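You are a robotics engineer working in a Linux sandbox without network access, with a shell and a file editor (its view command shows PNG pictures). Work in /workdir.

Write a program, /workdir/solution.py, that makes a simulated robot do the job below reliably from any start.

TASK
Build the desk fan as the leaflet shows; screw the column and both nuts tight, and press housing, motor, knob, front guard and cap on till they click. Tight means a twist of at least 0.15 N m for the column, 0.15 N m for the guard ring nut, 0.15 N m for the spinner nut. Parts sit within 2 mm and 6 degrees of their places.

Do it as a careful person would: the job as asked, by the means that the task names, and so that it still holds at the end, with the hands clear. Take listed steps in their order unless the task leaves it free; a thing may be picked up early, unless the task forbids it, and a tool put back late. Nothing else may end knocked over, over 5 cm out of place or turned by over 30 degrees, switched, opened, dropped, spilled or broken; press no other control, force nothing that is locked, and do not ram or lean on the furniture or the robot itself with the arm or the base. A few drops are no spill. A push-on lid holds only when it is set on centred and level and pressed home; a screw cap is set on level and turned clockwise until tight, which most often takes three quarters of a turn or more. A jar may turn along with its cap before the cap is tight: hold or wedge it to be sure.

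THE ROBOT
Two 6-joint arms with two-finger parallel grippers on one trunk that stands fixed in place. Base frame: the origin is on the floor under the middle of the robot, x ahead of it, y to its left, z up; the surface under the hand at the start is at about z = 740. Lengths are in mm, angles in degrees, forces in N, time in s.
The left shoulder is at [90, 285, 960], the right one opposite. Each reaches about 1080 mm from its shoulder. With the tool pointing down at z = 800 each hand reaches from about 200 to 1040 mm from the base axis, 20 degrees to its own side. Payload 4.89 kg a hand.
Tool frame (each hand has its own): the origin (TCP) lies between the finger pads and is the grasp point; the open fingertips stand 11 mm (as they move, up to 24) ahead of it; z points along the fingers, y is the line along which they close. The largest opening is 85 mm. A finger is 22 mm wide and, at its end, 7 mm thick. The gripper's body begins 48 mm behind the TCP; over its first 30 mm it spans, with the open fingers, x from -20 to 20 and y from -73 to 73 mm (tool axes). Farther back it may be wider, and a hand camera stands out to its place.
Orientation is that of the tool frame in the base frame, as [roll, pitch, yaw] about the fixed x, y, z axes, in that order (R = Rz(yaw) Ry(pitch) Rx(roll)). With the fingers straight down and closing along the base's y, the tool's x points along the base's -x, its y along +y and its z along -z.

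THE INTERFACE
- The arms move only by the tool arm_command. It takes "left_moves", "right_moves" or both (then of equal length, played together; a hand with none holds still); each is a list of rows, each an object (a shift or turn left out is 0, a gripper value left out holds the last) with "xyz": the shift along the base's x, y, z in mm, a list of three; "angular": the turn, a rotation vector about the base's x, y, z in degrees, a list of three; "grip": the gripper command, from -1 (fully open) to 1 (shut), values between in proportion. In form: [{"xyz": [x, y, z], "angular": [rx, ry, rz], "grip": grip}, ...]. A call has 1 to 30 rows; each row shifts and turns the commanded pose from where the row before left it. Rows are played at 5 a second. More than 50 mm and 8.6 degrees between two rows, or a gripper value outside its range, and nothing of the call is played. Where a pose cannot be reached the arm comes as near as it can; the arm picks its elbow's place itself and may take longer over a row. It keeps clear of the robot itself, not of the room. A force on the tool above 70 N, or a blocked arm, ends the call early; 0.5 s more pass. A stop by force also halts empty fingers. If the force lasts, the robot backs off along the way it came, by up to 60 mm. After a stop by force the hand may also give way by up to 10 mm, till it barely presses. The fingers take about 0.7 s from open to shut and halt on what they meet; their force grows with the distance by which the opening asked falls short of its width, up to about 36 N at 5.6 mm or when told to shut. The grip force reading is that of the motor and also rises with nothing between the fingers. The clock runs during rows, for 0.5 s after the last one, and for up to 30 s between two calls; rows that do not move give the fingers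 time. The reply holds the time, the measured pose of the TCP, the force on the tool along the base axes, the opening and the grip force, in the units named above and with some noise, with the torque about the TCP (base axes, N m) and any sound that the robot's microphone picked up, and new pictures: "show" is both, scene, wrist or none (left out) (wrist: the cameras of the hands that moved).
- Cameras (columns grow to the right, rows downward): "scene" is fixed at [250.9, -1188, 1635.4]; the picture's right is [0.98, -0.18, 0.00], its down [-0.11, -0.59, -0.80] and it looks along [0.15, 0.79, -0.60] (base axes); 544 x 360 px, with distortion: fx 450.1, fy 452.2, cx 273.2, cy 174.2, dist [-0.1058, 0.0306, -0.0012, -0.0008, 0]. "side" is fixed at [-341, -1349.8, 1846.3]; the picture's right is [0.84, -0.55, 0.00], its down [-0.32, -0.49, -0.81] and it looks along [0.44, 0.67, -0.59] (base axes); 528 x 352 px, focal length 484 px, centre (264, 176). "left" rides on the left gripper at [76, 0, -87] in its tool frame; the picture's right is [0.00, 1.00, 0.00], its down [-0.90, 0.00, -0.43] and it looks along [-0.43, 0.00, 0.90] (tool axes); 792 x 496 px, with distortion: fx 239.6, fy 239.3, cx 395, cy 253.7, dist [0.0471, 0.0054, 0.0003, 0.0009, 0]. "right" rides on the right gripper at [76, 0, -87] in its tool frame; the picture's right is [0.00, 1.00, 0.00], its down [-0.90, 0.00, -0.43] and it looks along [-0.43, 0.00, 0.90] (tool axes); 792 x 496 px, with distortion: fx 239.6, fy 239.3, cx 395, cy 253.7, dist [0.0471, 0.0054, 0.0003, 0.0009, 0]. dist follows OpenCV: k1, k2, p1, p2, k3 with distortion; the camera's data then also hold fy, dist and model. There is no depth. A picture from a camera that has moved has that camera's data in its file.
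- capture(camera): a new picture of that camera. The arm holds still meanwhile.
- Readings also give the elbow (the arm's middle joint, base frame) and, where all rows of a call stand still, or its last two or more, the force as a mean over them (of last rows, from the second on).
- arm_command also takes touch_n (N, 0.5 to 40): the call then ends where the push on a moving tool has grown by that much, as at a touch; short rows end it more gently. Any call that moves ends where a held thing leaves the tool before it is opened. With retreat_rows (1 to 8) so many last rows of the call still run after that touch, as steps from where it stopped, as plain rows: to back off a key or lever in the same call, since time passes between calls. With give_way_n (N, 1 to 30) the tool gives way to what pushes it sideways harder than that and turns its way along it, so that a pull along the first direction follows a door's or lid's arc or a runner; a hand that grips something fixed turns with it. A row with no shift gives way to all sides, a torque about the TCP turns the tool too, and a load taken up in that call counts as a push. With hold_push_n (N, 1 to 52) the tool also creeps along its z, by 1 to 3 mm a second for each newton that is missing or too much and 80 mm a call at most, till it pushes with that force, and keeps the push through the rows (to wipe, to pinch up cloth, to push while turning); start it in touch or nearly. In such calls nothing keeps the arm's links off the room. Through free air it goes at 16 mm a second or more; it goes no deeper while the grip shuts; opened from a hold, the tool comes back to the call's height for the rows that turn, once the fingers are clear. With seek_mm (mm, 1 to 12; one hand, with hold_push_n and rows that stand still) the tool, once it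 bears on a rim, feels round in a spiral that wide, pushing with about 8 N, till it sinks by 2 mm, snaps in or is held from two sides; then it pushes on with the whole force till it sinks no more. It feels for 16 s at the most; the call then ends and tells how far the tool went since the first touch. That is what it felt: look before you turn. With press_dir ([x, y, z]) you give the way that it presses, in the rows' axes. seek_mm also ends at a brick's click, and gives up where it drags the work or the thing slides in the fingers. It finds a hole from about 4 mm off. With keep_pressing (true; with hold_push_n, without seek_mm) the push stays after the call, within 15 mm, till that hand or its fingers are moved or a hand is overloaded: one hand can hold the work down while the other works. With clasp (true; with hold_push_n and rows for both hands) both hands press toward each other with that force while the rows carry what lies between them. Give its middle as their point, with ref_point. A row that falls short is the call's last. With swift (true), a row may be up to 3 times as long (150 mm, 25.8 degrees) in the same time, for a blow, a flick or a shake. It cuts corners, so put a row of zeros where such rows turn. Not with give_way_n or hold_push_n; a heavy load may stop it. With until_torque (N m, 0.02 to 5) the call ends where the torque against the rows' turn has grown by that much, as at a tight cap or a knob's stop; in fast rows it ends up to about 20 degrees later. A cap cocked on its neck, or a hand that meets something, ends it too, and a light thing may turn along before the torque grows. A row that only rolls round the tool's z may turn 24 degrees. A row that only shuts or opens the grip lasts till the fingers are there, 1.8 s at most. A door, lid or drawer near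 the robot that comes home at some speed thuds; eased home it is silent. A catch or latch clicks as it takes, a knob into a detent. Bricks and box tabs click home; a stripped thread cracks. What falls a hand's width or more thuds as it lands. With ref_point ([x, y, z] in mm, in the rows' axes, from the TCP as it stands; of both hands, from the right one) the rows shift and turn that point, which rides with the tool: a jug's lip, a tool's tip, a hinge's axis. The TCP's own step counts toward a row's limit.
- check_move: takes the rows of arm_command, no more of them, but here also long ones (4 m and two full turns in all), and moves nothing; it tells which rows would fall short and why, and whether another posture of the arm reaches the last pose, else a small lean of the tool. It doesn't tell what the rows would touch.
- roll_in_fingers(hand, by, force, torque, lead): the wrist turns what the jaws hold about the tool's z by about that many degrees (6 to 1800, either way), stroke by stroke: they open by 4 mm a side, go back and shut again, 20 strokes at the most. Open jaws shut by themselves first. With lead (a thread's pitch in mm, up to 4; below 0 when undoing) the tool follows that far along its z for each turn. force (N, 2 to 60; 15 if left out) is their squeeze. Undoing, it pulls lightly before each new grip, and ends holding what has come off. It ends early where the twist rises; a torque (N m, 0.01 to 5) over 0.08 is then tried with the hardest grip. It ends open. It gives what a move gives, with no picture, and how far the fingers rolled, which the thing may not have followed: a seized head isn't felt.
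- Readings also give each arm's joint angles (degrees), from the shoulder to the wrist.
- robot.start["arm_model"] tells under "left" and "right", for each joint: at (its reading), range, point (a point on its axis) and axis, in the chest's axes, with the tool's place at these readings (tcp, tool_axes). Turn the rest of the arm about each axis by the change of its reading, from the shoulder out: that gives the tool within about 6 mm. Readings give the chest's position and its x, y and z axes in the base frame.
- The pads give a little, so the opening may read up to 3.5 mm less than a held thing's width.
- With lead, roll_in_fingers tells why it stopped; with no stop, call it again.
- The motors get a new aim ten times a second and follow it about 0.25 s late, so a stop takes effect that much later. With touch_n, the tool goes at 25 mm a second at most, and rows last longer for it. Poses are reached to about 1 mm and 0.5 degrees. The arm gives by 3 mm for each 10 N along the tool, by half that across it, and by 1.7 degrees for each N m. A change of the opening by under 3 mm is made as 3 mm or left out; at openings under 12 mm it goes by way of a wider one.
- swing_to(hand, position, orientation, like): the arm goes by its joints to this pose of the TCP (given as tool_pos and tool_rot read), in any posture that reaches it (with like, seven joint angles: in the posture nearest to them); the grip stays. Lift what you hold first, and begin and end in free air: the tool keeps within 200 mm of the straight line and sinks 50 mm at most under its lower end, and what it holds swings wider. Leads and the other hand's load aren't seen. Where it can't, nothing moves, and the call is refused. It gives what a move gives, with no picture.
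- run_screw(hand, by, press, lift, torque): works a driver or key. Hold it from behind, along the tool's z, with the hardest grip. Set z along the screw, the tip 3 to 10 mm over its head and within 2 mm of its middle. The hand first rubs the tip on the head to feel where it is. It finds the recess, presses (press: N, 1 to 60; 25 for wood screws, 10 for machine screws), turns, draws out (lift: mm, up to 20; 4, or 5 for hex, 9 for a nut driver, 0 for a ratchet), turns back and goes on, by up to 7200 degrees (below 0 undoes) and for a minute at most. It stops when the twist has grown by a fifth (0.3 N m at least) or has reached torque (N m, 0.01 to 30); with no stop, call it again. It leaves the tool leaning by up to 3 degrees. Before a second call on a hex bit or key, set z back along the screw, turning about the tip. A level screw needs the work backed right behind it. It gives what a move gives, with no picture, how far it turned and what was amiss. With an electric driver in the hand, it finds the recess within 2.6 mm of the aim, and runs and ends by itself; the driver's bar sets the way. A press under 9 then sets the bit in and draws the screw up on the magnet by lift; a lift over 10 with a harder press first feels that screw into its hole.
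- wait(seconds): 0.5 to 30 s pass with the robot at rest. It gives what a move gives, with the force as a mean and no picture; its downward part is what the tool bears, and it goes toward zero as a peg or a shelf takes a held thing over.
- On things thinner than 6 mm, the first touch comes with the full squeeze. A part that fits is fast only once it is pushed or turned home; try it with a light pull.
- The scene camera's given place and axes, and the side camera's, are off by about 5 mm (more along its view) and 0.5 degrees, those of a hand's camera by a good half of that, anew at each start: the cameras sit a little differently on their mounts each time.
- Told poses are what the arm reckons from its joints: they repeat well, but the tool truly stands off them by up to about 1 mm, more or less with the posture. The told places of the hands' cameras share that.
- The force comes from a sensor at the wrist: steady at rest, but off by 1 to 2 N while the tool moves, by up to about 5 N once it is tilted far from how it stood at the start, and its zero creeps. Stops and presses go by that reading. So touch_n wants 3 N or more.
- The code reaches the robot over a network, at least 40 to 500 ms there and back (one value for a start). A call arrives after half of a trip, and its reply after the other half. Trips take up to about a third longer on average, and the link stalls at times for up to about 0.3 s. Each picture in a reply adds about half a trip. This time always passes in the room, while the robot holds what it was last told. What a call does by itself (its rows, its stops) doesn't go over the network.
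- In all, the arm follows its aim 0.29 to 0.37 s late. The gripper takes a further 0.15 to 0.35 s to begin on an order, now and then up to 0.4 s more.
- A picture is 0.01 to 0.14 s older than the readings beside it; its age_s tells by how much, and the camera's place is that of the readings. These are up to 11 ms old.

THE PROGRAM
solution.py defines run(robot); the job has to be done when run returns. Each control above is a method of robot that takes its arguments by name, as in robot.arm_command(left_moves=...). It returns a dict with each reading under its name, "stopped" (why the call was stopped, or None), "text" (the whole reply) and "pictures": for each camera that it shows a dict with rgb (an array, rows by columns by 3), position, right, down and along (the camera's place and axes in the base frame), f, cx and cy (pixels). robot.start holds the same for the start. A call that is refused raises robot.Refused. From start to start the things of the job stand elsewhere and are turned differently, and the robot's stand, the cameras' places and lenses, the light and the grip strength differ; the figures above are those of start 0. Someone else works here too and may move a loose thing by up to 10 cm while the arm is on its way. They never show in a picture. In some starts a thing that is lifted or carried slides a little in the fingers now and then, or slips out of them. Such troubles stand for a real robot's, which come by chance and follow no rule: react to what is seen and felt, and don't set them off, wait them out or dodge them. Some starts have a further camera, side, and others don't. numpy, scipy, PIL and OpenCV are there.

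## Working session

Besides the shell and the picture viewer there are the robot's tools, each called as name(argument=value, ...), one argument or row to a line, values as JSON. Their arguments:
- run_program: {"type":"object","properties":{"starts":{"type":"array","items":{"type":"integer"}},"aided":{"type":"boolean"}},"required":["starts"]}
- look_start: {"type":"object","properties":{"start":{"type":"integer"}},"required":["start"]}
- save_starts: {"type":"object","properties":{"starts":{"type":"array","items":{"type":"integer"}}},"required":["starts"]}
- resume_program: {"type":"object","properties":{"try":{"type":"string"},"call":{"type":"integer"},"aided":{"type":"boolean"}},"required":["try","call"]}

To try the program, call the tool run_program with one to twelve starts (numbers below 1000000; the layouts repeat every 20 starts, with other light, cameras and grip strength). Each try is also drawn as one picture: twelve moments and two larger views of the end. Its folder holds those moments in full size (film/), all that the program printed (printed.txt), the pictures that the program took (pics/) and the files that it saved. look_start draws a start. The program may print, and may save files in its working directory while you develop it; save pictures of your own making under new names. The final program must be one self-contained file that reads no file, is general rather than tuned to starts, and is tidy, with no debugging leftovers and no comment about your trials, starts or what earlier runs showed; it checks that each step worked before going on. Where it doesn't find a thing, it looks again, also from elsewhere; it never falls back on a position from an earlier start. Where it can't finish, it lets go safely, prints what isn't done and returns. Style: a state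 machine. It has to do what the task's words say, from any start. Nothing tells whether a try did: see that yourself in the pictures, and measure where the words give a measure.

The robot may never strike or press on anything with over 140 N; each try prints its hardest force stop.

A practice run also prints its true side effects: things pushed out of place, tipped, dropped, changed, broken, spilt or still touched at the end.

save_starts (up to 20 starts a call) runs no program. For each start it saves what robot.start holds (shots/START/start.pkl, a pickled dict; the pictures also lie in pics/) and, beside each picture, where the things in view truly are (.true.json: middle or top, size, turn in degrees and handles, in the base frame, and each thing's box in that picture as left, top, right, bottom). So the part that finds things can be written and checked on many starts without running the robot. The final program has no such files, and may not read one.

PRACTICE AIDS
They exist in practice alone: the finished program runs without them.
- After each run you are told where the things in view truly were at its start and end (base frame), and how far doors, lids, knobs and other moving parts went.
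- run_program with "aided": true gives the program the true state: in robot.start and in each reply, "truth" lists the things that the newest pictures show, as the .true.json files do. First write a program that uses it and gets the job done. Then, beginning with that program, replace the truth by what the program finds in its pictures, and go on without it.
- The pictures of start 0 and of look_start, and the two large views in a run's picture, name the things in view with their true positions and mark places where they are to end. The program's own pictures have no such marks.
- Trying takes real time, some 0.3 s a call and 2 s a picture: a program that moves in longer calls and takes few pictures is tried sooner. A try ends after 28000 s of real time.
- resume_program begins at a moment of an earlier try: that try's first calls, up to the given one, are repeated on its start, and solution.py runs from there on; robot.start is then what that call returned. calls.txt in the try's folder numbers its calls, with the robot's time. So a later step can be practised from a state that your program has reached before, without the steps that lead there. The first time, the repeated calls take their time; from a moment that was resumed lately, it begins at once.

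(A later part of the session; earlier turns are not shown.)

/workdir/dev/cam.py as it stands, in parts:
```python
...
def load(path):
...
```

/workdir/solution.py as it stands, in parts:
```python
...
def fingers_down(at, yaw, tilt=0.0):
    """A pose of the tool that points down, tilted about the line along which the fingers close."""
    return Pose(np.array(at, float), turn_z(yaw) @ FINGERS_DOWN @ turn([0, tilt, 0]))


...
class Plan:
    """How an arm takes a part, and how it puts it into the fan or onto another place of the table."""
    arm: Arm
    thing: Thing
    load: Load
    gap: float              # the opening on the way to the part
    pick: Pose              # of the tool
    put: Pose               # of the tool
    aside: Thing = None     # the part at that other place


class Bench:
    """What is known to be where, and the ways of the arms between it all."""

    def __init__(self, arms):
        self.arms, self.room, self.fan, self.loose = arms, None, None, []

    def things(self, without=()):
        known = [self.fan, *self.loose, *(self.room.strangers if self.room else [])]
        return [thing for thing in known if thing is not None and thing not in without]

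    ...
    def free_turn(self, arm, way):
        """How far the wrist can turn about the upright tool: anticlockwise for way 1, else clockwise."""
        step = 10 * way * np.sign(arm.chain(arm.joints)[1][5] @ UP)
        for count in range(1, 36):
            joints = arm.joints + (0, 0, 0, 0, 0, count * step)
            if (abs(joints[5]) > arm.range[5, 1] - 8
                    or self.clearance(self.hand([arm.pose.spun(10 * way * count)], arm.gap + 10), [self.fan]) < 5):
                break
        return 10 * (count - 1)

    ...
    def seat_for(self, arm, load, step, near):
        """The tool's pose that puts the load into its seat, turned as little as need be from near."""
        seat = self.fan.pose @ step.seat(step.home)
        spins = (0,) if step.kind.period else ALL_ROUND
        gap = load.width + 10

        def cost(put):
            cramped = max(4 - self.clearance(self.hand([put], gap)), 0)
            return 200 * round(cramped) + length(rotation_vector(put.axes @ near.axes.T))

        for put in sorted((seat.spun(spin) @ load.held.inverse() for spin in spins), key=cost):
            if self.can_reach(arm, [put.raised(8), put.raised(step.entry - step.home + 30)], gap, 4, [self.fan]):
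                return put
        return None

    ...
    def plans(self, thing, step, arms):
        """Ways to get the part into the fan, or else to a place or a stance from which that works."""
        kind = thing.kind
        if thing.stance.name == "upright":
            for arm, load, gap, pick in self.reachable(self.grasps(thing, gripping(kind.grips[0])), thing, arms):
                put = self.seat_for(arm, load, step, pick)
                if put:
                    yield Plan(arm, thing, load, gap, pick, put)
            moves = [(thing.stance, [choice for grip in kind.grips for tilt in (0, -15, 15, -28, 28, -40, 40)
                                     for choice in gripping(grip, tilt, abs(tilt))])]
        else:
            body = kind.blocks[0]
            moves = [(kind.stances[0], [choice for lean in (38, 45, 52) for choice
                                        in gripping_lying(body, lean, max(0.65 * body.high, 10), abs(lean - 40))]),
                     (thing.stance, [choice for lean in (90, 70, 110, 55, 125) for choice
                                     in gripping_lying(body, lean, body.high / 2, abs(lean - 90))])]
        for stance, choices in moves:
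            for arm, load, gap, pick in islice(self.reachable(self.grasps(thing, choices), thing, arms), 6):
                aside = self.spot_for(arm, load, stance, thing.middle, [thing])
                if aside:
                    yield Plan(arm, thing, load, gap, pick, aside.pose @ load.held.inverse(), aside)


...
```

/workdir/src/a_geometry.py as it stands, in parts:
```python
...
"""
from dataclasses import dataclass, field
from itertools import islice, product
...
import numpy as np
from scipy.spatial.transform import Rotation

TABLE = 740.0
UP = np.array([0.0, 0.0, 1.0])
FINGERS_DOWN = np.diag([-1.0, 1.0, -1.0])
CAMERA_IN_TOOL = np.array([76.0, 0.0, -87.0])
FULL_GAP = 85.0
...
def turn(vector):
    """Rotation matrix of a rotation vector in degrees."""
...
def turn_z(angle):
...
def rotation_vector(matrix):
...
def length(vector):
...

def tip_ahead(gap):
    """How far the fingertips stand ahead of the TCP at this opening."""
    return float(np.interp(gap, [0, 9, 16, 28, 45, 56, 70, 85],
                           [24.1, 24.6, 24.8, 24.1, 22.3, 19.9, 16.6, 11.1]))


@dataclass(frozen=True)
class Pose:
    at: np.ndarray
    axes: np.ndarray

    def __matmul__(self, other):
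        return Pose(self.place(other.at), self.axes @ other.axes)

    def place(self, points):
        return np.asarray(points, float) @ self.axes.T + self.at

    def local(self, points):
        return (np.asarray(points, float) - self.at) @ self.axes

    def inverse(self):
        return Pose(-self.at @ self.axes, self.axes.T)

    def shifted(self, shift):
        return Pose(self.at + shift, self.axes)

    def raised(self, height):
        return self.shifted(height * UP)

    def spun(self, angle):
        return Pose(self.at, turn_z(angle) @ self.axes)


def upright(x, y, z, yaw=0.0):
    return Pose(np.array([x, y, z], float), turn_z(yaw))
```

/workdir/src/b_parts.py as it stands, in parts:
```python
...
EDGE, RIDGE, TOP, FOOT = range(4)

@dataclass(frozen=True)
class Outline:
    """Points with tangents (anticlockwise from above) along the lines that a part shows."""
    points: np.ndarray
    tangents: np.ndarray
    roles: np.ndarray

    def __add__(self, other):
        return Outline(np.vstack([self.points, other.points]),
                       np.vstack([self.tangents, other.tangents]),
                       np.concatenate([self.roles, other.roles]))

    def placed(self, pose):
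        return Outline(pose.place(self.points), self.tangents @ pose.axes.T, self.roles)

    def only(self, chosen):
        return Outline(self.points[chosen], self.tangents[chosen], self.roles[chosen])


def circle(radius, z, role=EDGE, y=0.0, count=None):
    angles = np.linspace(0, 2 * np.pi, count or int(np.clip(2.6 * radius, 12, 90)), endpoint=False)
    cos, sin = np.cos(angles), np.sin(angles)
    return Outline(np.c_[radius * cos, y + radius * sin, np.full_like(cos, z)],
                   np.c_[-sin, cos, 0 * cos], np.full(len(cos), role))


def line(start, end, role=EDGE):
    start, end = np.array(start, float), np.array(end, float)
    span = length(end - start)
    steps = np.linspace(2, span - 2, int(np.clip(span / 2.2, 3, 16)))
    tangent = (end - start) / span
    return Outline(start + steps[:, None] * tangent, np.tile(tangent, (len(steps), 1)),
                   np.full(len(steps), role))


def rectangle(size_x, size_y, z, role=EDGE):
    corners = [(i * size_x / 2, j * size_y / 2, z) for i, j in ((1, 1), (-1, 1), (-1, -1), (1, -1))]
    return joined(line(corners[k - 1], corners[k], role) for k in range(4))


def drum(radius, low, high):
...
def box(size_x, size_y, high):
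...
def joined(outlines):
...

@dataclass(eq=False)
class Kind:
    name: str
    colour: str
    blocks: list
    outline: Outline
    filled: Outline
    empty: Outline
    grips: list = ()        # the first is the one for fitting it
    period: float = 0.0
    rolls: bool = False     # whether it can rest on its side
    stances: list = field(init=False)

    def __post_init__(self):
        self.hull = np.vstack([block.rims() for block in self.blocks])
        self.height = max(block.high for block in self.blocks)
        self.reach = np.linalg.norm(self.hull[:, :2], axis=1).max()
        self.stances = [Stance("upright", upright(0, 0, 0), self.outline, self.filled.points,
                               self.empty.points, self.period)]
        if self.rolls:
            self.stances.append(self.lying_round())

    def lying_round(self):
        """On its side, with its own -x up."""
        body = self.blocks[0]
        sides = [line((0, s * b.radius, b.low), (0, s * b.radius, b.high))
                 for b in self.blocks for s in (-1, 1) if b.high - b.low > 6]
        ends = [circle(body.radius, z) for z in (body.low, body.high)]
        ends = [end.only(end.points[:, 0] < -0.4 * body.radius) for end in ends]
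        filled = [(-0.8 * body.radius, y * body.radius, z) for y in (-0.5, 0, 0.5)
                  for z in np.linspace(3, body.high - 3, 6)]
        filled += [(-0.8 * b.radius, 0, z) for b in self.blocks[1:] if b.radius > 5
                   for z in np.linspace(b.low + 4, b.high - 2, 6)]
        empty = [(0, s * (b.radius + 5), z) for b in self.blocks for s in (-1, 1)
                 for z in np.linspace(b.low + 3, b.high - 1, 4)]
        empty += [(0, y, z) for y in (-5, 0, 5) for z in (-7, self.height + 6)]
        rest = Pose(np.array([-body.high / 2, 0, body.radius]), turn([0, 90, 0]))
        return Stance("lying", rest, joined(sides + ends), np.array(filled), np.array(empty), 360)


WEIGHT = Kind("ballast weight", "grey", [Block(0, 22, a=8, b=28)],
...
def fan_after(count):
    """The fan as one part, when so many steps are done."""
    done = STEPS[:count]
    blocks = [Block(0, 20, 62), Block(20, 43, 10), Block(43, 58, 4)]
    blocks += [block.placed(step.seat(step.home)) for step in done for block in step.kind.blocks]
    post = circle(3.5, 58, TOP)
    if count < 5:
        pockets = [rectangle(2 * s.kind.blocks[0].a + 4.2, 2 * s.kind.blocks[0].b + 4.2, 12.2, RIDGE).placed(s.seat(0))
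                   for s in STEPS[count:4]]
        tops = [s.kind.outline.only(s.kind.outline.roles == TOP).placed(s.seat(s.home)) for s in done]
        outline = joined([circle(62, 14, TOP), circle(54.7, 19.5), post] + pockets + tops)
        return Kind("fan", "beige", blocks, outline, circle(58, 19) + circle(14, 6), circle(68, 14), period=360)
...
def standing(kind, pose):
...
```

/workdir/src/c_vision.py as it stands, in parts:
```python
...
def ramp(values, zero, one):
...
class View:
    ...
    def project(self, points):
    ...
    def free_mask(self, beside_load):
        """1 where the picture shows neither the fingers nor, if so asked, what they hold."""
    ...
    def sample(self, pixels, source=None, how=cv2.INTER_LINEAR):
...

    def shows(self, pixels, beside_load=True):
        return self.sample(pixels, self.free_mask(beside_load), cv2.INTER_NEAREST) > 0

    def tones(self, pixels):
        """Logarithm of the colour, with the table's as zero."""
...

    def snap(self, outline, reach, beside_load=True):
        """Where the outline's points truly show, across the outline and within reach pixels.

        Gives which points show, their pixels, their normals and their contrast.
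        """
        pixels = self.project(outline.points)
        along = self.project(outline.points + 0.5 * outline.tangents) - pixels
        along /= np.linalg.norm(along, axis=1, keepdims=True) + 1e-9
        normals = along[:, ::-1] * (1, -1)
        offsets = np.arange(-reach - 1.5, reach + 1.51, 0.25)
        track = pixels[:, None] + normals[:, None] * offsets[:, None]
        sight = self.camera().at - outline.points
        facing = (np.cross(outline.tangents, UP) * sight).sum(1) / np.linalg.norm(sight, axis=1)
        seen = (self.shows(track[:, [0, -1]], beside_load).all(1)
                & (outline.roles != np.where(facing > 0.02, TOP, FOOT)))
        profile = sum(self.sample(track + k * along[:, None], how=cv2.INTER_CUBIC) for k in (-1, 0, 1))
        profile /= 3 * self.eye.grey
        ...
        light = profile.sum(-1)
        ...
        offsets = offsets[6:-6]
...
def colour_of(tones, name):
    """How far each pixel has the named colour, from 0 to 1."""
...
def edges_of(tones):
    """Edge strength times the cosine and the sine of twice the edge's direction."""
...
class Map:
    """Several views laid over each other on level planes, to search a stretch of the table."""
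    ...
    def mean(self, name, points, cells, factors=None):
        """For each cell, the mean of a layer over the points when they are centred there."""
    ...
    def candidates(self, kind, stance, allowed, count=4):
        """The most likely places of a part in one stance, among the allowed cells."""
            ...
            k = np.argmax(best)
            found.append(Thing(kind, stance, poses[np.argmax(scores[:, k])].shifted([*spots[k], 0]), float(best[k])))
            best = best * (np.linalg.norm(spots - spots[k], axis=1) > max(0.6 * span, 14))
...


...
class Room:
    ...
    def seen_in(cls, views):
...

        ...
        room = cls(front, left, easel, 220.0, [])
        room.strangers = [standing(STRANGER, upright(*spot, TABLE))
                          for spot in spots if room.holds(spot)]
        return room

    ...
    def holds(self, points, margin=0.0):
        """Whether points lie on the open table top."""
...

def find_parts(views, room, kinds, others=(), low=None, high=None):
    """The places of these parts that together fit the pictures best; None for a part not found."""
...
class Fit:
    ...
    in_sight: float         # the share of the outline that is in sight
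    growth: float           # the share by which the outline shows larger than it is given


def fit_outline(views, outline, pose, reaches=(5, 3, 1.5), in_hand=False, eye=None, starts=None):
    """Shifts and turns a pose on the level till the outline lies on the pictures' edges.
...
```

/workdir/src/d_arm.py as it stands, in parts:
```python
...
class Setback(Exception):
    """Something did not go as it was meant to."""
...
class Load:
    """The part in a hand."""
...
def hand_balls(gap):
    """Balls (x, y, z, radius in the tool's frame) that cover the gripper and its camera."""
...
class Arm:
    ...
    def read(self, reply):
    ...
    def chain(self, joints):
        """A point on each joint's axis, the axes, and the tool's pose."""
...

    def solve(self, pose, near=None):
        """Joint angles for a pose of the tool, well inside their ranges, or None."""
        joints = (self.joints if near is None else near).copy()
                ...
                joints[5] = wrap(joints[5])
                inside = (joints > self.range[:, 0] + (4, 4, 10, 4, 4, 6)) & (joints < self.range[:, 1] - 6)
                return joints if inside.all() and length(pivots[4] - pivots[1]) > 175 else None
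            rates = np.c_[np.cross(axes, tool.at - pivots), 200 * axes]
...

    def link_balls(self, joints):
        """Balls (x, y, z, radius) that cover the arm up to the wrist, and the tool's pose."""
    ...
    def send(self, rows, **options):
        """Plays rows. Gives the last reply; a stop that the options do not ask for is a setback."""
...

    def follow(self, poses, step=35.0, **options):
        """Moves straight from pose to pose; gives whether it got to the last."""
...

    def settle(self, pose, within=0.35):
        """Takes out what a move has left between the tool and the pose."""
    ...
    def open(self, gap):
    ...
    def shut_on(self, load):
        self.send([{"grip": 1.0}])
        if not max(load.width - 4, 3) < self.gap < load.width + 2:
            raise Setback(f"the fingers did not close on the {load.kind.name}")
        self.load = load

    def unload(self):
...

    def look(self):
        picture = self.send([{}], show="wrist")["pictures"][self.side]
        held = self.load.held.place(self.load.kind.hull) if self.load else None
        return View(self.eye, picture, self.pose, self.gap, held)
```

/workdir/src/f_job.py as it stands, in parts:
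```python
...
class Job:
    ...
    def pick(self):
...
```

```bash
cd /workdir && cp -r src /workdir/dev/src_v1 && python3 - <<'E'
import re
p='/workdir/src/a_geometry.py'; s=open(p).read()
s=s.replace('''def tip_ahead(gap):''','''def unit(vector):
    return vector / (np.linalg.norm(vector, axis=-1, keepdims=True) + 1e-9)


def angle_between(first, second):
    """Of unit vectors."""
    return np.degrees(np.arccos(np.clip((first * second).sum(-1), -1, 1)))


def tip_ahead(gap):''')
s=s.replace('''class Pose:
    at: np.ndarray
    axes: np.ndarray

    def __matmul__(self, other):
        return Pose(self.place(other.at), self.axes @ other.axes)

    def place(self, points):
        return np.asarray(points, float) @ self.axes.T + self.at
''','''class Pose:
    """A place and the axes there; or a row of many."""
    at: np.ndarray
    axes: np.ndarray

    def __matmul__(self, other):
        return Pose(self.place(other.at), self.axes @ other.axes)

    def __getitem__(self, chosen):
        return Pose(self.at[chosen], self.axes[chosen])

    def place(self, points):
        return np.asarray(points, float) @ self.axes.T + self.at

    def place_each(self, points):
        """The points as each pose of a row places them."""
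        return points @ self.axes.swapaxes(-1, -2) + self.at[..., None, :]
''')
s=s.replace('''    return Pose(np.array([x, y, z], float), turn_z(yaw))
''','''    return Pose(np.array([x, y, z], float), turn_z(yaw))


def row_of(poses):
    return Pose(np.array([pose.at for pose in poses]), np.array([pose.axes for pose in poses]))
''')
open(p,'w').write(s)

p='/workdir/src/b_parts.py'; s=open(p).read()
a=s.index('@dataclass(frozen=True)\nclass Block:'); b=s.index('@dataclass(frozen=True)\nclass Step:')
s=s[:a]+'''@dataclass(frozen=True)
class Block:
    """An upright box (half sizes a, b), cylinder (radius) or ring (and inner) between two heights."""
    low: float
    high: float
    radius: float = 0.0
    inner: float = 0.0
    a: float = 0.0
    b: float = 0.0
    x: float = 0.0
    y: float = 0.0
    solid: bool = True      # else it is the room that spokes or blades take up

    def distance(self, points):
        x, y = np.abs(points[..., 0] - self.x) - self.a, np.abs(points[..., 1] - self.y) - self.b
        across = np.hypot(np.maximum(x, 0), np.maximum(y, 0)) + np.minimum(np.maximum(x, y), 0)
        across = np.maximum(across - self.radius, self.inner - across if self.inner else -np.inf)
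        along = np.maximum(points[..., 2] - self.high, self.low - points[..., 2])
        return np.hypot(np.maximum(across, 0), np.maximum(along, 0)) + np.minimum(np.maximum(across, along), 0)

    def points(self):
        """Points round the block, and across it where it is wide."""
        if self.radius:
            flat = np.vstack([circle(radius, 0, count=24 if radius > 35 else 12).points
                              for radius in np.arange(self.radius, self.inner, -22)])
        else:
            flat = np.array(list(product((-self.a, 0, self.a), (-self.b, 0, self.b), (0,))))
        levels = np.linspace(self.low, self.high, 2 + int((self.high - self.low) // 25))
        return np.vstack([flat + (self.x, self.y, z) for z in levels])

    def placed(self, pose):
        """The block at an upright pose that is turned by a multiple of 90 degrees."""
        a, b, _ = np.abs(pose.axes @ (self.a, self.b, 0))
        x, y, z = pose.at
        return replace(self, low=self.low + z, high=self.high + z, a=a, b=b, x=x, y=y)


def cage(low, high, radius, inner=0.0):
    return Block(low, high, radius, inner, solid=False)


@dataclass(frozen=True)
class Grip:
    """Fingers from above that close along the part's y, their tips centred on a point of it."""
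    width: float
    tips: tuple


@dataclass(frozen=True)
class Stance:
    """One way in which a part rests on the table, and how it looks then (in its own frame)."""
    rest: Pose
    outline: Outline
    filled: np.ndarray      # points that show the part's colour
    empty: np.ndarray       # points that do not
    period: float           # the turn after which it looks the same; 0 if it is round


@dataclass(eq=False)
class Kind:
    name: str
    colour: str
    blocks: list
    outline: Outline
    filled: Outline
    empty: Outline
    grip: Grip = None       # by which it is fitted
    period: float = 0.0

    def __post_init__(self):
        self.hull = np.vstack([block.points() for block in self.blocks])
        self.height = max(block.high for block in self.blocks)
        self.reach = np.linalg.norm(self.hull[:, :2], axis=1).max()
        self.centre = self.height / 2 * UP
        self.tumbles = self.reach < 31          # whether it can rest on its side
        self.stances = [Stance(upright(0, 0, 0), self.outline, self.filled.points, self.empty.points, self.period)]
        if self.tumbles and not self.period and self.height > self.reach:
            self.stances.append(self.lying_round())

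    def distance(self, points):
        return np.min([block.distance(points) for block in self.blocks], axis=0)

    def resting(self, up):
        """Its pose on the level z = 0, with its centre over the origin and this way of its own up."""
        about = np.cross(up, UP)
        axes = turn(angle_between(up, UP) * (unit(about) if length(about) > 1e-6 else np.array([0, 1, 0])))
        return Pose(-axes @ self.centre * (1, 1, 0) - (self.hull @ up).min() * UP, axes)

    def lying_round(self):
        """On its side, with its own -x up."""
        body = self.blocks[0]
        sides = [line((0, s * b.radius, b.low), (0, s * b.radius, b.high))
                 for b in self.blocks for s in (-1, 1) if b.high - b.low > 6]
        ends = [circle(body.radius, z) for z in (body.low, body.high)]
        ends = [end.only(end.points[:, 0] < -0.4 * body.radius) for end in ends]
        filled = [(-0.8 * body.radius, y * body.radius, z) for y in (-0.5, 0, 0.5)
                  for z in np.linspace(3, body.high - 3, 6)]
        filled += [(-0.8 * b.radius, 0, z) for b in self.blocks[1:] if b.radius > 5
                   for z in np.linspace(b.low + 4, b.high - 2, 6)]
        empty = [(0, s * (b.radius + 5), z) for b in self.blocks for s in (-1, 1)
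                 for z in np.linspace(b.low + 3, b.high - 1, 4)]
        empty += [(0, y, z) for y in (-5, 0, 5) for z in (-7, self.height + 6)]
        return Stance(self.resting(np.array([-1.0, 0, 0])), joined(sides + ends), np.array(filled), np.array(empty), 360)


WEIGHT = Kind("ballast weight", "grey", [Block(0, 22, a=8, b=28)],
              box(16, 56, 22), rectangle(8, 48, 22), rectangle(30, 70, 22), Grip(56, (-3, 0, 13)), 180)
SWITCH = Kind("speed switch", "black", [Block(0, 22, a=10, b=10), Block(22, 39, 3)],
              box(20, 20, 21) + circle(2.5, 39, TOP), rectangle(15, 15, 22), rectangle(36, 36, 22),
              Grip(20, (3, 0, 13.5)), 90)
BATTERY = Kind("battery pack", "blue", [Block(0, 22, a=10, b=17)],
               box(20, 34, 21), rectangle(14, 28, 22), rectangle(32, 46, 22), Grip(34, (8, 0, 17)), 180)
COVER = Kind("base cover", "beige", [Block(0, 20, 62), Block(20, 30, 18.5)],
             circle(62, 19.5, TOP) + circle(10.25, 30) + circle(4, 20, y=-36, count=30),
             circle(52, 20) + circle(26, 20), circle(68, 20) + circle(6, 30) + circle(2, 20, y=-36, count=50),
             Grip(37, (0, 0, 22)), 360)
KNOB = Kind("speed knob", "teal", [Block(0, 15, 11)],
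            drum(11, 0, 14.5), circle(7, 15), circle(16, 15), Grip(22, (0, 0, 4)))
COLUMN = Kind("column", "teal", [Block(0, 55, 14), Block(55, 66, 8)],
              drum(14, 0, 55), circle(11, 55) + circle(5, 66), circle(20, 55), Grip(28, (0, 0, 36)))
HOUSING = Kind("motor housing", "beige",
               [Block(0, 35, 15.5), Block(35, 43, 20), Block(43, 46, 28), Block(46, 60, 18)],
               drum(28, 43, 46) + circle(14.3, 60), circle(24, 46), circle(34, 46), Grip(36, (0, 0, 48)))
MOTOR = Kind("motor", "brown", [Block(0, 36, 14), Block(36, 76, 2.5)],
             drum(13.4, 0, 36), circle(10, 36), circle(20, 36), Grip(28, (0, 0, 29)))
REAR_GUARD = Kind("rear guard", "beige",
                  [Block(0, 3, 31, 18.6), Block(28, 40, 74, 67), cage(0, 12, 50, 31), cage(4, 28, 74, 50)],
                  circle(74, 34, TOP) + circle(31, 3) + circle(18.6, 3),
                  circle(70.5, 40) + circle(25, 3), circle(81, 34) + circle(11, 3), Grip(7, (0, 70.5, 31)))
RING_NUT = Kind("guard ring nut", "teal", [Block(0, 13, 24.5, 18.2)], drum(24.2, 0, 13) + circle(18.2, 13),
                circle(21.3, 13), circle(30, 13) + circle(9, 13) + circle(11, 13), Grip(49, (0, 0, 3)))
PROPELLER = Kind("propeller", "teal", [cage(0, 14, 58), Block(0, 24, 16)],
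                 circle(15.5, 24, TOP) + circle(3, 24), circle(10, 24) + circle(38, 7), circle(66, 7),
                 Grip(32, (0, 0, 17)))
SPINNER = Kind("spinner nut", "beige", [Block(0, 18, 13)],
               drum(13, 0, 14), circle(8, 18), circle(18, 18), Grip(26, (0, 0, 4)))
FRONT_GUARD = Kind("front guard", "beige", [Block(0, 11, 75, 70), cage(11, 42, 75), Block(42, 54, 19)],
                   drum(74.75, 0, 11) + circle(19, 54, TOP), circle(72.5, 11) + circle(14, 54) + circle(8, 54),
                   circle(81, 11), Grip(38, (0, 0, 46)))
CAP = Kind("hub cap", "teal", [Block(0, 13, 22)],
           drum(21.9, 0, 11.5), circle(17, 13) + circle(8, 13), circle(27, 13), Grip(44, (0, 0, 4)))
STRANGER = Kind("thing of another job", "yellow", [Block(0, 50, 32)], circle(25, 30), circle(15, 30), circle(35, 30))


'''+s[b:]
s=s.replace("blocks = [Block(0, 20, 62), Block(20, 43, 10), Block(43, 58, 4)]","blocks = [Block(0, 12, 62), Block(12, 19.5, 62, 54.7), Block(12, 43, 10), Block(43, 58, 4)]")
a=s.index('@dataclass(eq=False)\nclass Thing:')
s=s[:a]+'''@dataclass(eq=False)
class Thing:
    """A part at the place where it was last seen."""
    kind: Kind
    pose: Pose
    score: float = 0.0
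    studied: bool = False   # whether it was seen from all round

    @property
    def centre(self):
        return self.pose.place(self.kind.centre)

    @property
    def middle(self):
        """The point of the table under its centre."""
        return self.centre * (1, 1, 0) + TABLE * UP

    @property
    def tilt(self):
        return angle_between(self.pose.axes[:, 2], UP)

    @property
    def stands(self):
        """Whether it is upright on the table."""
        return self.tilt < 1 and abs(self.pose.at[2] - TABLE) < 1

    def hull(self):
        return self.pose.place(self.kind.hull)

    def distance(self, points):
        return self.kind.distance(self.pose.local(points))

    def overlaps(self, other):
        """Whether the two would have to lie in one place."""
        if length(self.middle - other.middle) > 160:
            return False
        hulls = [cv2.convexHull(thing.hull()[:, :2].astype(np.float32)) for thing in (self, other)]
        return cv2.intersectConvexConvex(*hulls)[0] > 0.3 * min(map(cv2.contourArea, hulls))


'''
open(p,'w').write(s)
p='/workdir/src/a_geometry.py'; s=open(p).read()
s=s.replace("from dataclasses import dataclass, field","from dataclasses import dataclass, replace\nfrom functools import lru_cache").replace("from scipy.spatial.transform","from scipy.ndimage import maximum_filter1d\nfrom scipy.spatial.transform")
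open(p,'w').write(s)

p='/workdir/src/c_vision.py'; s=open(p).read()
s=s.replace("found.append(Thing(kind, stance, poses[np.argmax(scores[:, k])].shifted([*spots[k], 0]), float(best[k])))","found.append(Thing(kind, poses[np.argmax(scores[:, k])].shifted([*spots[k], 0]), float(best[k])))")
s=s.replace('''        room.strangers = [standing(STRANGER, upright(*spot, TABLE))
                          for spot in spots if room.holds(spot)]''','''        room.strangers = [Thing(STRANGER, upright(*spot, TABLE)) for spot in spots if room.holds(spot)]''')
a=s.index('def fit_outline(')
s=s[:a]+'''def fit_outline(views, outline, pose, reaches=(5, 3, 1.5), eye=None, starts=None):
    """Shifts and turns a pose on the level till the outline lies on the pictures' edges.

    The outline's size may give a little. With eye, the mount of that camera is corrected too;
    starts then tells where each view shows the outline.
    """
    middle = outline.points.mean(0)
    give = 0.005 + 0.4 / np.abs(outline.points - middle)[:, :2].max()
    doubt = np.array([20, 20, 5, 1e-4, 3, 3, 7, 0.35, 0.35, 0.35] if eye else [20, 20, 5, give])
    change = np.r_[np.zeros(4), eye.mount if eye else []]

    def moved(values):
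        if eye:
            eye.mount = values[4:]
        return pose.shifted([*values[:2], 0]).spun(values[2])

    def grown(points, values):
        return points + values[3] * (points - middle)

    def misfit(values):
        now = moved(values)
        return np.concatenate([((view.project(now.place(grown(points, values))) - pixels) * normals).sum(1)
                               for view, points, pixels, normals, _ in marks])

    for reach in reaches:
        marks = []
        sized = Outline(grown(outline.points, change), outline.tangents, outline.roles)
        for view, start in zip(views, starts or [moved(change)] * len(views)):
            seen, *found = view.snap(sized.placed(start), reach)
            marks.append([view, outline.points[seen]] + [values[seen] for values in found])
        starts = None
        contrast = np.concatenate([mark[4] for mark in marks])
        for _ in range(5):
            errors = misfit(change)
            slopes = np.array([(misfit(change + step) - errors) / 0.001 for step in 0.001 * np.eye(len(change))])
            weights = ramp(contrast, 0.02, 0.15) / (1 + (errors / (0.35 * reach)) ** 2)
            change = change - np.linalg.solve((slopes * weights) @ slopes.T + np.diag(doubt ** -2.0),
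                                              (slopes * weights) @ errors + change / doubt ** 2)
    on_edge = (np.abs(misfit(change)) < 1.0) & (contrast > 0.05)
    return Fit(moved(change), on_edge.sum() / max(len(on_edge), 10),
               len(on_edge) / len(views) / (outline.roles != FOOT).sum())


def colour_share(view, thing, marks):
    """How much of the thing's colour the picture shows at these marks of the thing."""
    pixels = view.project(thing.pose.place(marks.points))
    seen = view.shows(pixels)
    return colour_of(view.tones(pixels), thing.kind.colour)[seen].sum() / max(seen.sum(), 1)


def locate(view, thing, within=14.0):
    """An upright thing as a close picture shows it near the place where it is expected, or None."""
    kind, margin = thing.kind, thing.kind.reach + within + 16
    chart = Map([view], thing.middle[:2] - margin, thing.middle[:2] + margin, 1.5)
    near = np.linalg.norm(chart.grid - thing.middle[:2], axis=-1) < within
    best = None
    for guess in [thing] + chart.candidates(kind, kind.stances[0], near, 1):
        fit = fit_outline([view], kind.outline, guess.pose)
        found = Thing(kind, fit.pose)
        filled, empty = (colour_share(view, found, marks) for marks in (kind.filled, kind.empty))
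        found.score = fit.support + filled - empty * (kind.colour != "grey")
        if fit.support > 0.45 and fit.in_sight > 0.2 and filled > 0.3 and (not best or found.score > best.score + 0.05):
            best = found
    return best


def has_slid(before, after):
    """Whether two pictures show the held part at different places in the fingers."""
    window = np.s_[100:400, 150:640]
    on_part = (before.free_mask(False) > before.free_mask(True))[window]
    first, second = (np.maximum(-edges_of(np.log(view.image[window] + 8))[0], 0) for view in (before, after))
    first = (first - first[on_part].mean()) * on_part
    shifts = np.arange(-16, 17)
    return abs(shifts[np.argmax([(first * np.roll(second, shift, 0)).sum() for shift in shifts])]) > 1


'''
s=s.replace("    growth: float           # the share by which the outline shows larger than it is given\n","")
s=s.replace("def snap(self, outline, reach, beside_load=True):","def snap(self, outline, reach):").replace("self.shows(track[:, [0, -1]], beside_load)","self.shows(track[:, [0, -1]])")
s=s.replace('''    def shows(self, pixels, beside_load=True):
        return self.sample(pixels, self.free_mask(beside_load), cv2.INTER_NEAREST) > 0''','''    def shows(self, pixels):
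        return self.sample(pixels, self.free_mask(True), cv2.INTER_NEAREST) > 0''')
open(p,'w').write(s)

p='/workdir/src/d_arm.py'; s=open(p).read()
s=s.replace('''    def solve(self, pose, near=None):
        """Joint angles for a pose of the tool, well inside their ranges, or None."""''','''    def solve(self, pose, near=None, spare=1.0):
        """Joint angles for a pose of the tool, or None; spare scales what is kept free of their ranges."""''')
s=s.replace('''                inside = (joints > self.range[:, 0] + (4, 4, 10, 4, 4, 6)) & (joints < self.range[:, 1] - 6)
                return joints if inside.all() and length(pivots[4] - pivots[1]) > 175 else None''','''                inside = ((joints > self.range[:, 0] + spare * np.array([4, 4, 10, 4, 4, 8]))
                          & (joints < self.range[:, 1] - spare * np.array([6, 6, 6, 6, 6, 8])))
                return joints if inside.all() and length(pivots[4] - pivots[1]) > 160 + 15 * spare else None''')
s=s.replace('''    def link_balls(self, joints):''','''    def postures(self, poses, near=None, spare=1.0):
        """Joint angles for poses that follow each other, or None."""
        found = []
        for pose in poses:
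            joints = self.solve(pose, found[-1] if found else near, spare)
            if joints is None or (found and abs(joints[5] - found[-1][5]) > 180):
                return None
            found.append(joints)
        return found

    def link_balls(self, joints):''')
a=s.index('    def follow(self'); b=s.index('    def settle(self')
s=s[:a]+'''    def follow(self, poses, step=45.0, **options):
        """Moves straight from pose to pose, by at most step a row. Gives the last reply."""
        rows = []
        for start, end in zip([self.pose, *poses], poses):
            shift, spin = end.at - start.at, rotation_vector(end.axes @ start.axes.T)
            count = int(np.ceil(max(length(shift) / step, length(spin) / 8.4) - 1e-4))
            rows += [{"xyz": (shift / count).tolist(), "angular": (spin / count).tolist()} for _ in range(count)]
        return self.send(rows or [{}], **options)

    def feel(self, poses, step, force):
        """Moves through the poses till the tool meets something; gives whether it did."""
        return bool(self.follow(poses, step, touch_n=force)["stopped"])

'''+s[b:]
s=s.replace('''        if not max(load.width - 4, 3) < self.gap < load.width + 2:
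            raise Setback(f"the fingers did not close on the {load.kind.name}")
        self.load = load''','''        if not max(load.width - 4, 3) < self.gap < load.width + 2:
            self.open(max(self.gap, load.width) + 8)
            raise Setback(f"the fingers did not close on the {load.kind.name}")
        self.load = load''')
s=s.replace('''    def look(self):
        picture = self.send([{}], show="wrist")["pictures"][self.side]
''','''    def look(self):
        picture = self.send([{}], show="wrist")["pictures"][self.side]
''')
open(p,'w').write(s)
E
cat > src/e_plan.py <<'E'
# ---------------------------------------------------------------- planning

def fingers_down(at, yaw, tilt=0.0):
    """A pose of the tool that points down, tilted about the line along which the fingers close."""
    return Pose(np.array(at, float), turn_z(yaw) @ FINGERS_DOWN @ turn([0, tilt, 0]))


def yaw_of(tool):
    return np.degrees(np.arctan2(-tool.axes[0, 1], tool.axes[1, 1]))


def backed_off(tool, distance):
    return tool.shifted(-distance * tool.axes[..., 2])


def hand_at(tools, gap, load=None):
    """For each pose of a row the balls that cover the hand and what it holds."""
    balls = hand_balls(gap)
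    if load:
        balls = np.vstack([balls, np.c_[load.held.place(load.kind.hull), np.zeros(len(load.kind.hull))]])
    points = tools.place_each(balls[:, :3])
    return np.concatenate([points, np.broadcast_to(balls[:, 3:], points.shape[:-1] + (1,))], -1)


def fitting_grips(kind):
    """The tool's poses on a part, in the part's frame, by which it can be fitted."""
    grip = kind.grip
    centred = not any(grip.tips[:2])
    spins = range(0, 360, 15 if centred or not kind.period else int(kind.period))
    return row_of([upright(0, 0, 0, spin) @ fingers_down(grip.tips, 0) @ upright(0, 0, -tip_ahead(grip.width), flip)
                   for spin in spins for flip in ((0,) if centred else (0, 180))])


def pinches(kind, up):
    """The part's width, the way of closing and the points between the pads, for each way to pinch it."""
    level = unit(np.cross(UP, up + (1e-6, 0, 0)) * 1e6)
    for block in kind.blocks:
        half = np.array([block.a, block.b, (block.high - block.low) / 2])
        core = np.linspace(block.low, block.high, 9)[:, None] * UP
        if block.a:
            for way in np.eye(3):
                face = np.array(list(product((-1, -0.5, 0, 0.5, 1), repeat=3))) * half * (1 - way)
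                yield 2 * half @ way, way, np.unique(face, axis=0) + core[4]
        elif block.solid and half[2] > 4 and 5 < block.radius < 30:
            for angle in range(0, 180, 15):
                yield 2 * block.radius, turn_z(angle) @ level, core
        elif kind is REAR_GUARD and block.solid and half[2] > 4:
            for angle in range(0, 360, 15):
                way = turn_z(angle) @ level
                yield block.radius - block.inner, way, core + way * (block.radius + block.inner) / 2


def pinching(width, way, contact, approach):
    """Poses of the tool for a pinch from one side, and how deep the part then sits in the pads."""
    axes = np.c_[np.cross(way, approach), way, approach]
    offsets = np.array(list(product((0, -4, 4, -8, 8, -14, 14), (0,), (12, 8, 5, 2, -1, -4))), float)
    tips = contact.mean(0) + offsets @ axes.T
    x, _, z = np.moveaxis((contact - tips[:, None]) @ axes, -1, 0)
    bite = np.minimum(np.minimum(11 - np.abs(x), -z), 32 + z).max(1)
    return Pose(tips - tip_ahead(width) * approach, np.broadcast_to(axes, (len(tips), 3, 3))), bite


@dataclass
class Grasp:
    cost: float
    load: Load
    gap: float              # the opening on the way to the part
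    pick: Pose              # of the tool
    up: np.ndarray = None   # the part's own way that is to point up when it is set aside


@dataclass
class Plan:
    """How an arm takes a part, and how it puts it into the fan or onto another place of the table."""
    arm: Arm
    thing: Thing
    load: Load
    gap: float
    pick: Pose
    put: Pose               # of the tool
    aside: Thing = None     # the part at that other place


class Bench:
    """What is known to be where, and the ways of the arms between it all."""

    def __init__(self, arms):
        self.arms, self.room, self.fan, self.loose = arms, None, None, []

    def things(self, without=()):
        known = [self.fan, *self.loose, *(self.room.strangers if self.room else [])]
        return [thing for thing in known if thing is not None and thing not in without]

    # -- clearance

    def clearance(self, balls, without=(), table=True):
        """For each set of balls its least distance from the table, the room and the things."""
        points, radii = balls[..., :3], balls[..., 3]
        least = points[..., 2] - TABLE if table else np.full(radii.shape, 100.0)
        if self.room:
            least = np.minimum(least, self.room.distance(points) - 8)
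        for thing in self.things(without):
            near = np.linalg.norm(points - thing.centre, axis=-1) < radii + thing.kind.reach + thing.kind.height / 2 + 30
            if near.any():
                least[near] = np.minimum(least[near], thing.distance(points[near]))
        return (least - radii).min(-1)

    def hand_clearance(self, tools, gap, load=None, without=()):
        return self.clearance(hand_at(row_of(tools), gap, load), without).min()

    def links_are_clear(self, arm, postures, margin):
        return self.clearance(np.vstack([arm.link_balls(joints)[0] for joints in postures])) > margin

    def arms_are_apart(self, arm, postures):
        def balls(one, joints):
            links, tool = one.link_balls(joints)
            hand = hand_at(tool, one.gap)
            return np.vstack([links, hand[hand[:, 3] > 20]])

        theirs = next(balls(other, other.joints) for other in self.arms if other is not arm)
        mine = np.vstack([balls(arm, joints) for joints in postures])
        return (np.linalg.norm(mine[:, None, :3] - theirs[:, :3], axis=-1) - mine[:, 3:] - theirs[:, 3]).min() > 10

    def can_reach(self, arm, tools):
        postures = arm.postures(tools)
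        return postures is not None and self.links_are_clear(arm, postures, 6)

    # -- ways

    def way_out(self, tool, gap, load=None, without=()):
        """The tool's pose, or one straight back from it or from the fan, above which all is free; or None."""
        if self.fan is None:
            return tool
        least = min(self.hand_clearance([tool], gap, load, without) - 1, 2)
        away = unit((tool.at - self.fan.middle) * (1, 1, 0)) + 0.15 * UP
        for distance, way in product((0, 30, 60, 100, 150), (-tool.axes[:, 2], away)):
            out = tool.shifted(distance * way)
            tools = [tool.shifted(part * way) for part in range(0, distance, 10)]
            if self.hand_clearance(tools + [out.raised(rise) for rise in range(0, 260, 12)], gap, load, without) > least:
                return out
        return None

    def crossings(self, arm, start, end):
        """Ways from above one pose to above another, the best first.

        A load goes as low as is free and, where it can, between the things; an empty hand goes over them all.
        """
        first, last = (arm.solve(pose, spare=-1) for pose in (start, end))
        if first is None or last is None:
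            return
        shares = np.linspace(0, 1, 61)
        axes = np.array([arm.chain(first + share * (last - first))[2].axes for share in shares])
        axes[[0, -1]] = start.axes, end.axes
        balls = hand_at(Pose(np.zeros((len(shares), 3)), axes), arm.gap, arm.load)
        under = -(balls[..., 2] - balls[..., 3]).min(-1)
        span = (end.at - start.at) * (1, 1, 0)
        side = np.cross(UP, unit(span + (1e-3, 0, 0)))
        bends = [(0.5, 0), *product((0.1, 0.3, 0.5, 0.7, 0.9), (-200, -150, -110, -70, -35, 35, 70, 110, 150, 200))]
        paths, spans = [], []
        for along, aside in bends:
            corners = np.array([start.at, start.at + along * (end.at - start.at) + aside * side, end.at])
            stations = np.r_[0, np.cumsum(np.linalg.norm(np.diff(corners[:, :2], axis=0), axis=1) + 1e-3)]
            paths.append(np.transpose([np.interp(shares * stations[-1], stations, values) for values in corners.T]))
            spans.append(stations[-1])
        paths, spans = np.array(paths), np.array(spans)
        floor = TABLE + under + 12 if arm.load else np.maximum(paths[..., 2], TABLE + under + 85)
        heights = np.maximum(floor, Relief(self.room, self.things()).headroom(paths[..., :2], balls, 12))
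        heights[:, [0, -1]] = np.maximum(heights[:, [0, -1]], (start.at[2], end.at[2]))
        heights = np.minimum(np.maximum.accumulate(heights, 1), np.maximum.accumulate(heights[:, ::-1], 1)[:, ::-1])
        costs = spans + heights.max(1)
        if arm.load:
            fall = np.minimum(heights - under - TABLE, 90) + 200 * ~self.room.holds(paths, 25)
            costs += spans * fall.mean(1) / 15
        order = np.argsort(costs)
        for rise, k in [*product((0, 50, 110, 180), order[:4]), *product((0, 110, 220), order[4::3])]:
            count = int(np.ceil(max(spans[k] / (30 if arm.load else 42), 0.5,
                                    np.abs(last - first)[5] / 8, length(rotation_vector(end.axes @ start.axes.T)) / 8)))
            stops = np.unique(np.linspace(0, len(shares) - 1, count + 1).round().astype(int))
            level = np.maximum(heights[k], min(heights[k, 0], heights[k, -1]) + rise)
            level = maximum_filter1d(level, 2 * np.diff(stops).max() + 1)
            yield [Pose(np.r_[paths[k, stop, :2], level[stop]], axes[stop]) for stop in stops]

    def route(self, arm, goal, into=()):
        """Poses that lead to the goal; the last two come down on it, and may lead in between things."""
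        start = self.way_out(arm.pose, arm.gap, arm.load) or arm.pose
        end = self.way_out(goal, arm.gap, arm.load, into) or goal
        for crossing in self.crossings(arm, start, end):
            postures = arm.postures([*crossing, end, goal], arm.joints, 0.2)
            if (postures and abs(postures[0][5] - arm.joints[5]) < 180 and self.links_are_clear(arm, postures, -4)
                    and self.hand_clearance(crossing, arm.gap, arm.load) > -4 and self.arms_are_apart(arm, postures)):
                return [start, *crossing, end, goal]
        raise Setback(f"the {arm.side} hand has no free way")

    def free_turn(self, arm, way):
        """How far the wrist can turn about the upright tool: anticlockwise for way 1, else clockwise."""
        step = 10 * way * np.sign(arm.chain(arm.joints)[1][5] @ UP)
        for count in range(1, 36):
            if (abs(arm.joints[5] + count * step) > arm.range[5, 1] - 8
                    or self.hand_clearance([arm.pose.spun(10 * way * count)], arm.gap + 10, None, [self.fan]) < 5):
                break
        return 10 * (count - 1)

    def outlook(self, arm, spot, yaw, distance, slant=0.0, spread=180):
        """A pose from which the arm's camera sees the spot, or None.

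        Where it can, the tool points down at this yaw, and the camera looks so far aslant toward the fingers.
        """
        sight = turn([0, -slant, 0]) @ UP
        yaws = yaw + np.array(sorted(range(-spread, spread + 1, 20), key=abs))
        for tilt, more in ((0, 0), (0, 35), (0, 80), (20, 20), (40, 30), (0, 150), (40, 110)):
            for angle, sign in product(yaws, (1, -1) if tilt else (1,)):
                axes = fingers_down(spot, angle, sign * tilt).axes
                pose = Pose(spot - axes @ (CAMERA_IN_TOOL + (distance + more) * sight), axes)
                if (axes[2] @ sight < -0.6 and self.hand_clearance([pose], arm.gap, arm.load) > 14
                        and self.can_reach(arm, [pose, pose.raised(20)]) and self.way_out(pose, arm.gap, arm.load)):
                    return pose
        return None

    # -- grasps

    def openings(self, thing, on_part, width):
        """For poses of the tool on a thing: the opening to go there with, and a cost that is endless where none is free."""
        picks = thing.pose @ on_part
        gaps, costs = np.zeros(len(picks.at)), np.full(len(picks.at), np.inf)
        shut = hand_at(picks, width)
        open_yet = (self.clearance(shut, [thing], False) > 1) & ((shut[..., 2] - shut[..., 3]).min(-1) > TABLE + 1.4)
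        for extra in (16, 9):
            gap, chosen = min(width + extra, FULL_GAP), np.flatnonzero(open_yet)
            balls = np.concatenate([hand_at(backed_off(picks[chosen], back), gap) for back in (0, 12, 25, 45)], 1)
            free = self.clearance(balls, [thing], False)
            good = (free > 2) & ((thing.distance(balls[..., :3]) - balls[..., 3]).min(-1) > 1)
            gaps[chosen[good]], open_yet[chosen[good]] = gap, False
            costs[chosen[good]] = 2 * (16 - extra) + 3 * np.maximum(10 - free[good], 0)
        return gaps, costs

    def fitting_grasps(self, thing):
        on_part, width = fitting_grips(thing.kind), thing.kind.grip.width
        gaps, costs = self.openings(thing, on_part, width)
        return [Grasp(costs[k], Load(thing.kind, on_part[k].inverse(), width), gaps[k], thing.pose @ on_part[k])
                for k in np.flatnonzero(gaps)]

    def tidying_grasps(self, thing):
        """Grasps on a thing that lies anyhow, by which it can be set down as nearly upright as may be."""
        kind, up, found = thing.kind, thing.pose.axes[2], []
        for width, way, contact in pinches(kind, up):
            if abs(way @ up) > 0.5:
                continue
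            across = np.cross(way, UP) if abs(way[2]) < 0.5 else np.array([1.0, 0, 0])
            stances = [np.cross(across, way), across, -across, np.cross(way, across)] if kind.tumbles else [UP]
            for lean, facing in product((0, -14, 14, -27, 27, -38, 38, -45, 45, -52, 52), (1, -1)):
                approach = turn(lean * way) @ unit(way * (way @ up) - up)
                on_part, bite = pinching(width, facing * way, contact, approach)
                shut = hand_at(on_part, width)
                ends = {}
                for number, then_up in enumerate(stances):
                    height = (shut[..., :3] @ then_up - shut[..., 3]).min(-1) - (kind.hull @ then_up).min()
                    tilt = angle_between(-approach, then_up)
                    if tilt < 56 and (then_up[2] > -0.5 or kind is not MOTOR):
                        ends[number] = np.where((height > 1.4) & (bite > 3), 200 * (1 - then_up[2]) + tilt ** 2 / 100, np.inf)
                if not ends:
                    continue
                gaps, costs = self.openings(thing, on_part, width)
                costs += (angle_between(-approach, up) ** 2 / 100 + 60 * abs(way @ up) + 6 * np.maximum(8 - bite, 0)
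                          + 0.5 * np.linalg.norm(on_part.at + (tip_ahead(width) - 7) * approach - contact.mean(0), axis=1))
                for number, then in ends.items():
                    k = np.argmin(costs + then)
                    if np.isfinite(costs[k] + then[k]):
                        found.append(Grasp(costs[k] + then[k], Load(kind, on_part[k].inverse(), width), gaps[k],
                                           thing.pose @ on_part[k], stances[number]))
        return found

    def reachable(self, grasps, thing, arms):
        """The grasps that one of the arms can make, each with its arm, the best first."""
        def cost(option):
            arm, grasp = option
            return grasp.cost + length(rotation_vector(grasp.pick.axes @ arm.pose.axes.T)) / 30 + 40 * arms.index(arm)

        arms = [arm for arm in arms if length((thing.middle - arm.points[0])[:2]) < 1150]
        for arm, grasp in sorted(product(arms, grasps), key=cost):
            out = self.way_out(grasp.pick, grasp.load.width, grasp.load, [thing])
            if out and self.can_reach(arm, [backed_off(grasp.pick, 45), grasp.pick, out.raised(60)]):
                yield arm, grasp

    def seat_for(self, arm, load, step, near):
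        """The tool's pose that puts the load into its seat, turned as little as need be from near."""
        seat = self.fan.pose @ step.seat(step.home)
        puts = [seat.spun(spin) @ load.held.inverse() for spin in range(0, 360, 360 if step.kind.period else 15)]
        wrist = arm.solve(near)

        def cost(put):
            cramped = max(3 - self.hand_clearance([put], load.width + 6), 0)
            joints = arm.solve(put)
            return np.inf if joints is None else 400 * round(cramped) + (0 if wrist is None else abs(joints - wrist)[5])

        for put in sorted(puts, key=cost):
            tools = [put.raised(8), put.raised(step.entry - step.home + 30)]
            if self.hand_clearance(tools, load.width + 10, None, [self.fan]) > 4 and self.can_reach(arm, tools):
                return put
        return None

    def spot_for(self, arm, load, up, near, without=()):
        """The load, this way up, on a free and handy place of the table near a pose of the tool; or None."""
        rest = load.kind.resting(up)
        spots = np.array(list(product(np.arange(40, 460, 20) + self.room.front, np.arange(-480, 481, 20), [TABLE + 10])))
        free = np.min([self.room.distance(spots) - 50, spots[:, 0] - self.room.front - 10,
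                       np.linalg.norm((spots - self.fan.middle)[:, :2], axis=1) - self.fan.kind.reach - 0.3 * self.fan.kind.height]
                      + [np.linalg.norm(spots[:, None, :2] - thing.hull()[:, :2], axis=-1).min(1)
                         for thing in self.things(without)], axis=0)
        free -= np.linalg.norm(rest.place(load.kind.hull)[:, :2], axis=1).max()
        reach = np.linalg.norm((spots - arm.points[0])[:, :2], axis=1)
        cost = np.linalg.norm(spots - near.at, axis=1) - 8 * np.minimum(free, 45)
        usable = np.flatnonzero((free > 14) & (reach > 380) & (reach < 760))
        handy = (k for k in usable[np.argsort(cost[usable])]
                 if self.can_reach(arm, [fingers_down(spots[k] + (0, y, 20), 0) for y in (-30, 30)]))
        wrist = arm.solve(near, spare=-1)
        for k in islice(handy, 0, 45, 3):
            options = []
            for yaw in range(0, 360, 20):
                pose = upright(*spots[k, :2], TABLE, yaw) @ rest
                put = pose @ load.held.inverse()
                tools = [put.raised(8), backed_off(put, 50), put.raised(50)]
                if self.hand_clearance(tools, load.width + 14, None, without) > 6 and self.can_reach(arm, tools):
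                    options.append((0 if wrist is None else np.abs(arm.solve(tools[0]) - wrist).max(), yaw, pose))
            if options:
                return Thing(load.kind, min(options)[2])
        return None

    def plans(self, thing, step, arms):
        """Ways to get the part into the fan, or else to a place or a stance from which that works."""
        if thing.stands:
            for arm, grasp in self.reachable(self.fitting_grasps(thing), thing, arms):
                put = self.seat_for(arm, grasp.load, step, grasp.pick)
                if put:
                    yield Plan(arm, thing, grasp.load, grasp.gap, grasp.pick, put)
        for arm, grasp in islice(self.reachable(self.tidying_grasps(thing), thing, arms), 8):
            aside = self.spot_for(arm, grasp.load, grasp.up, grasp.pick, [thing])
            if aside:
                yield Plan(arm, thing, grasp.load, grasp.gap, grasp.pick, aside.pose @ grasp.load.held.inverse(), aside)


E
python3 - <<'E'
p='/workdir/src/c_vision.py'; s=open(p).read()
s=s.replace('''def find_parts(''','''class Relief:
    """The height of whatever stands on the table, cell by cell."""

    CELL = 3.0
    CORNER = np.array([100.0, -950.0])
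    SHAPE = (580, 390)

    def __init__(self, room, things):
        self.heights = np.full(self.SHAPE, TABLE, np.float32)
        shapes = [(thing.pose.place(block.points()), block, thing.tilt) for thing in things for block in thing.kind.blocks]
        if room:
            corners = [[(x, y, min(1.73 * foot + 9, 268)) for x in (foot, 200) for y in (-room.easel_half, room.easel_half)]
                       for foot in range(0, 160, 5)]
            shapes += [(room.easel.place(points), None, 0) for points in corners]
        for points, block, tilt in sorted(shapes, key=lambda shape: shape[0][:, 2].max()):
            cells, top = self.cells(points), float(points[:, 2].max())
            if block and block.inner and tilt < 10:
                radius, width = (block.radius + block.inner) / 2 / self.CELL, (block.radius - block.inner) / self.CELL
                cv2.circle(self.heights, cells.mean(0).round().astype(int).tolist(), round(radius), top, max(round(width), 1))
            else:
                cv2.fillConvexPoly(self.heights, cv2.convexHull(cells), top)

    def cells(self, points):
        return np.clip(np.rint((points[..., :2] - self.CORNER) / self.CELL), 0, np.array(self.SHAPE[::-1]) - 1).astype(np.int32)

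    def under(self, points, within=0.0):
        """The greatest height within a distance of each point."""
        size = 2 * round(within / self.CELL) + 1
        cells = self.cells(points)
        return cv2.dilate(self.heights, cv2.getStructuringElement(cv2.MORPH_ELLIPSE, (size, size)))[cells[..., 1], cells[..., 0]]

    def headroom(self, paths, balls, margin):
        """For each point of each path the least height at which the balls round that point pass over all."""
        sizes = 8 * np.ceil(balls[0, :, 3] / 8)
        return np.max([(self.under(paths[:, :, None] + balls[:, sizes == size, :2], size + margin)
                        - balls[:, sizes == size, 2] + balls[0, sizes == size, 3]).max(-1)
                       for size in np.unique(sizes)], axis=0) + margin


def find_parts(''')
open(p,'w').write(s)
E
```

```text
(no output)
```

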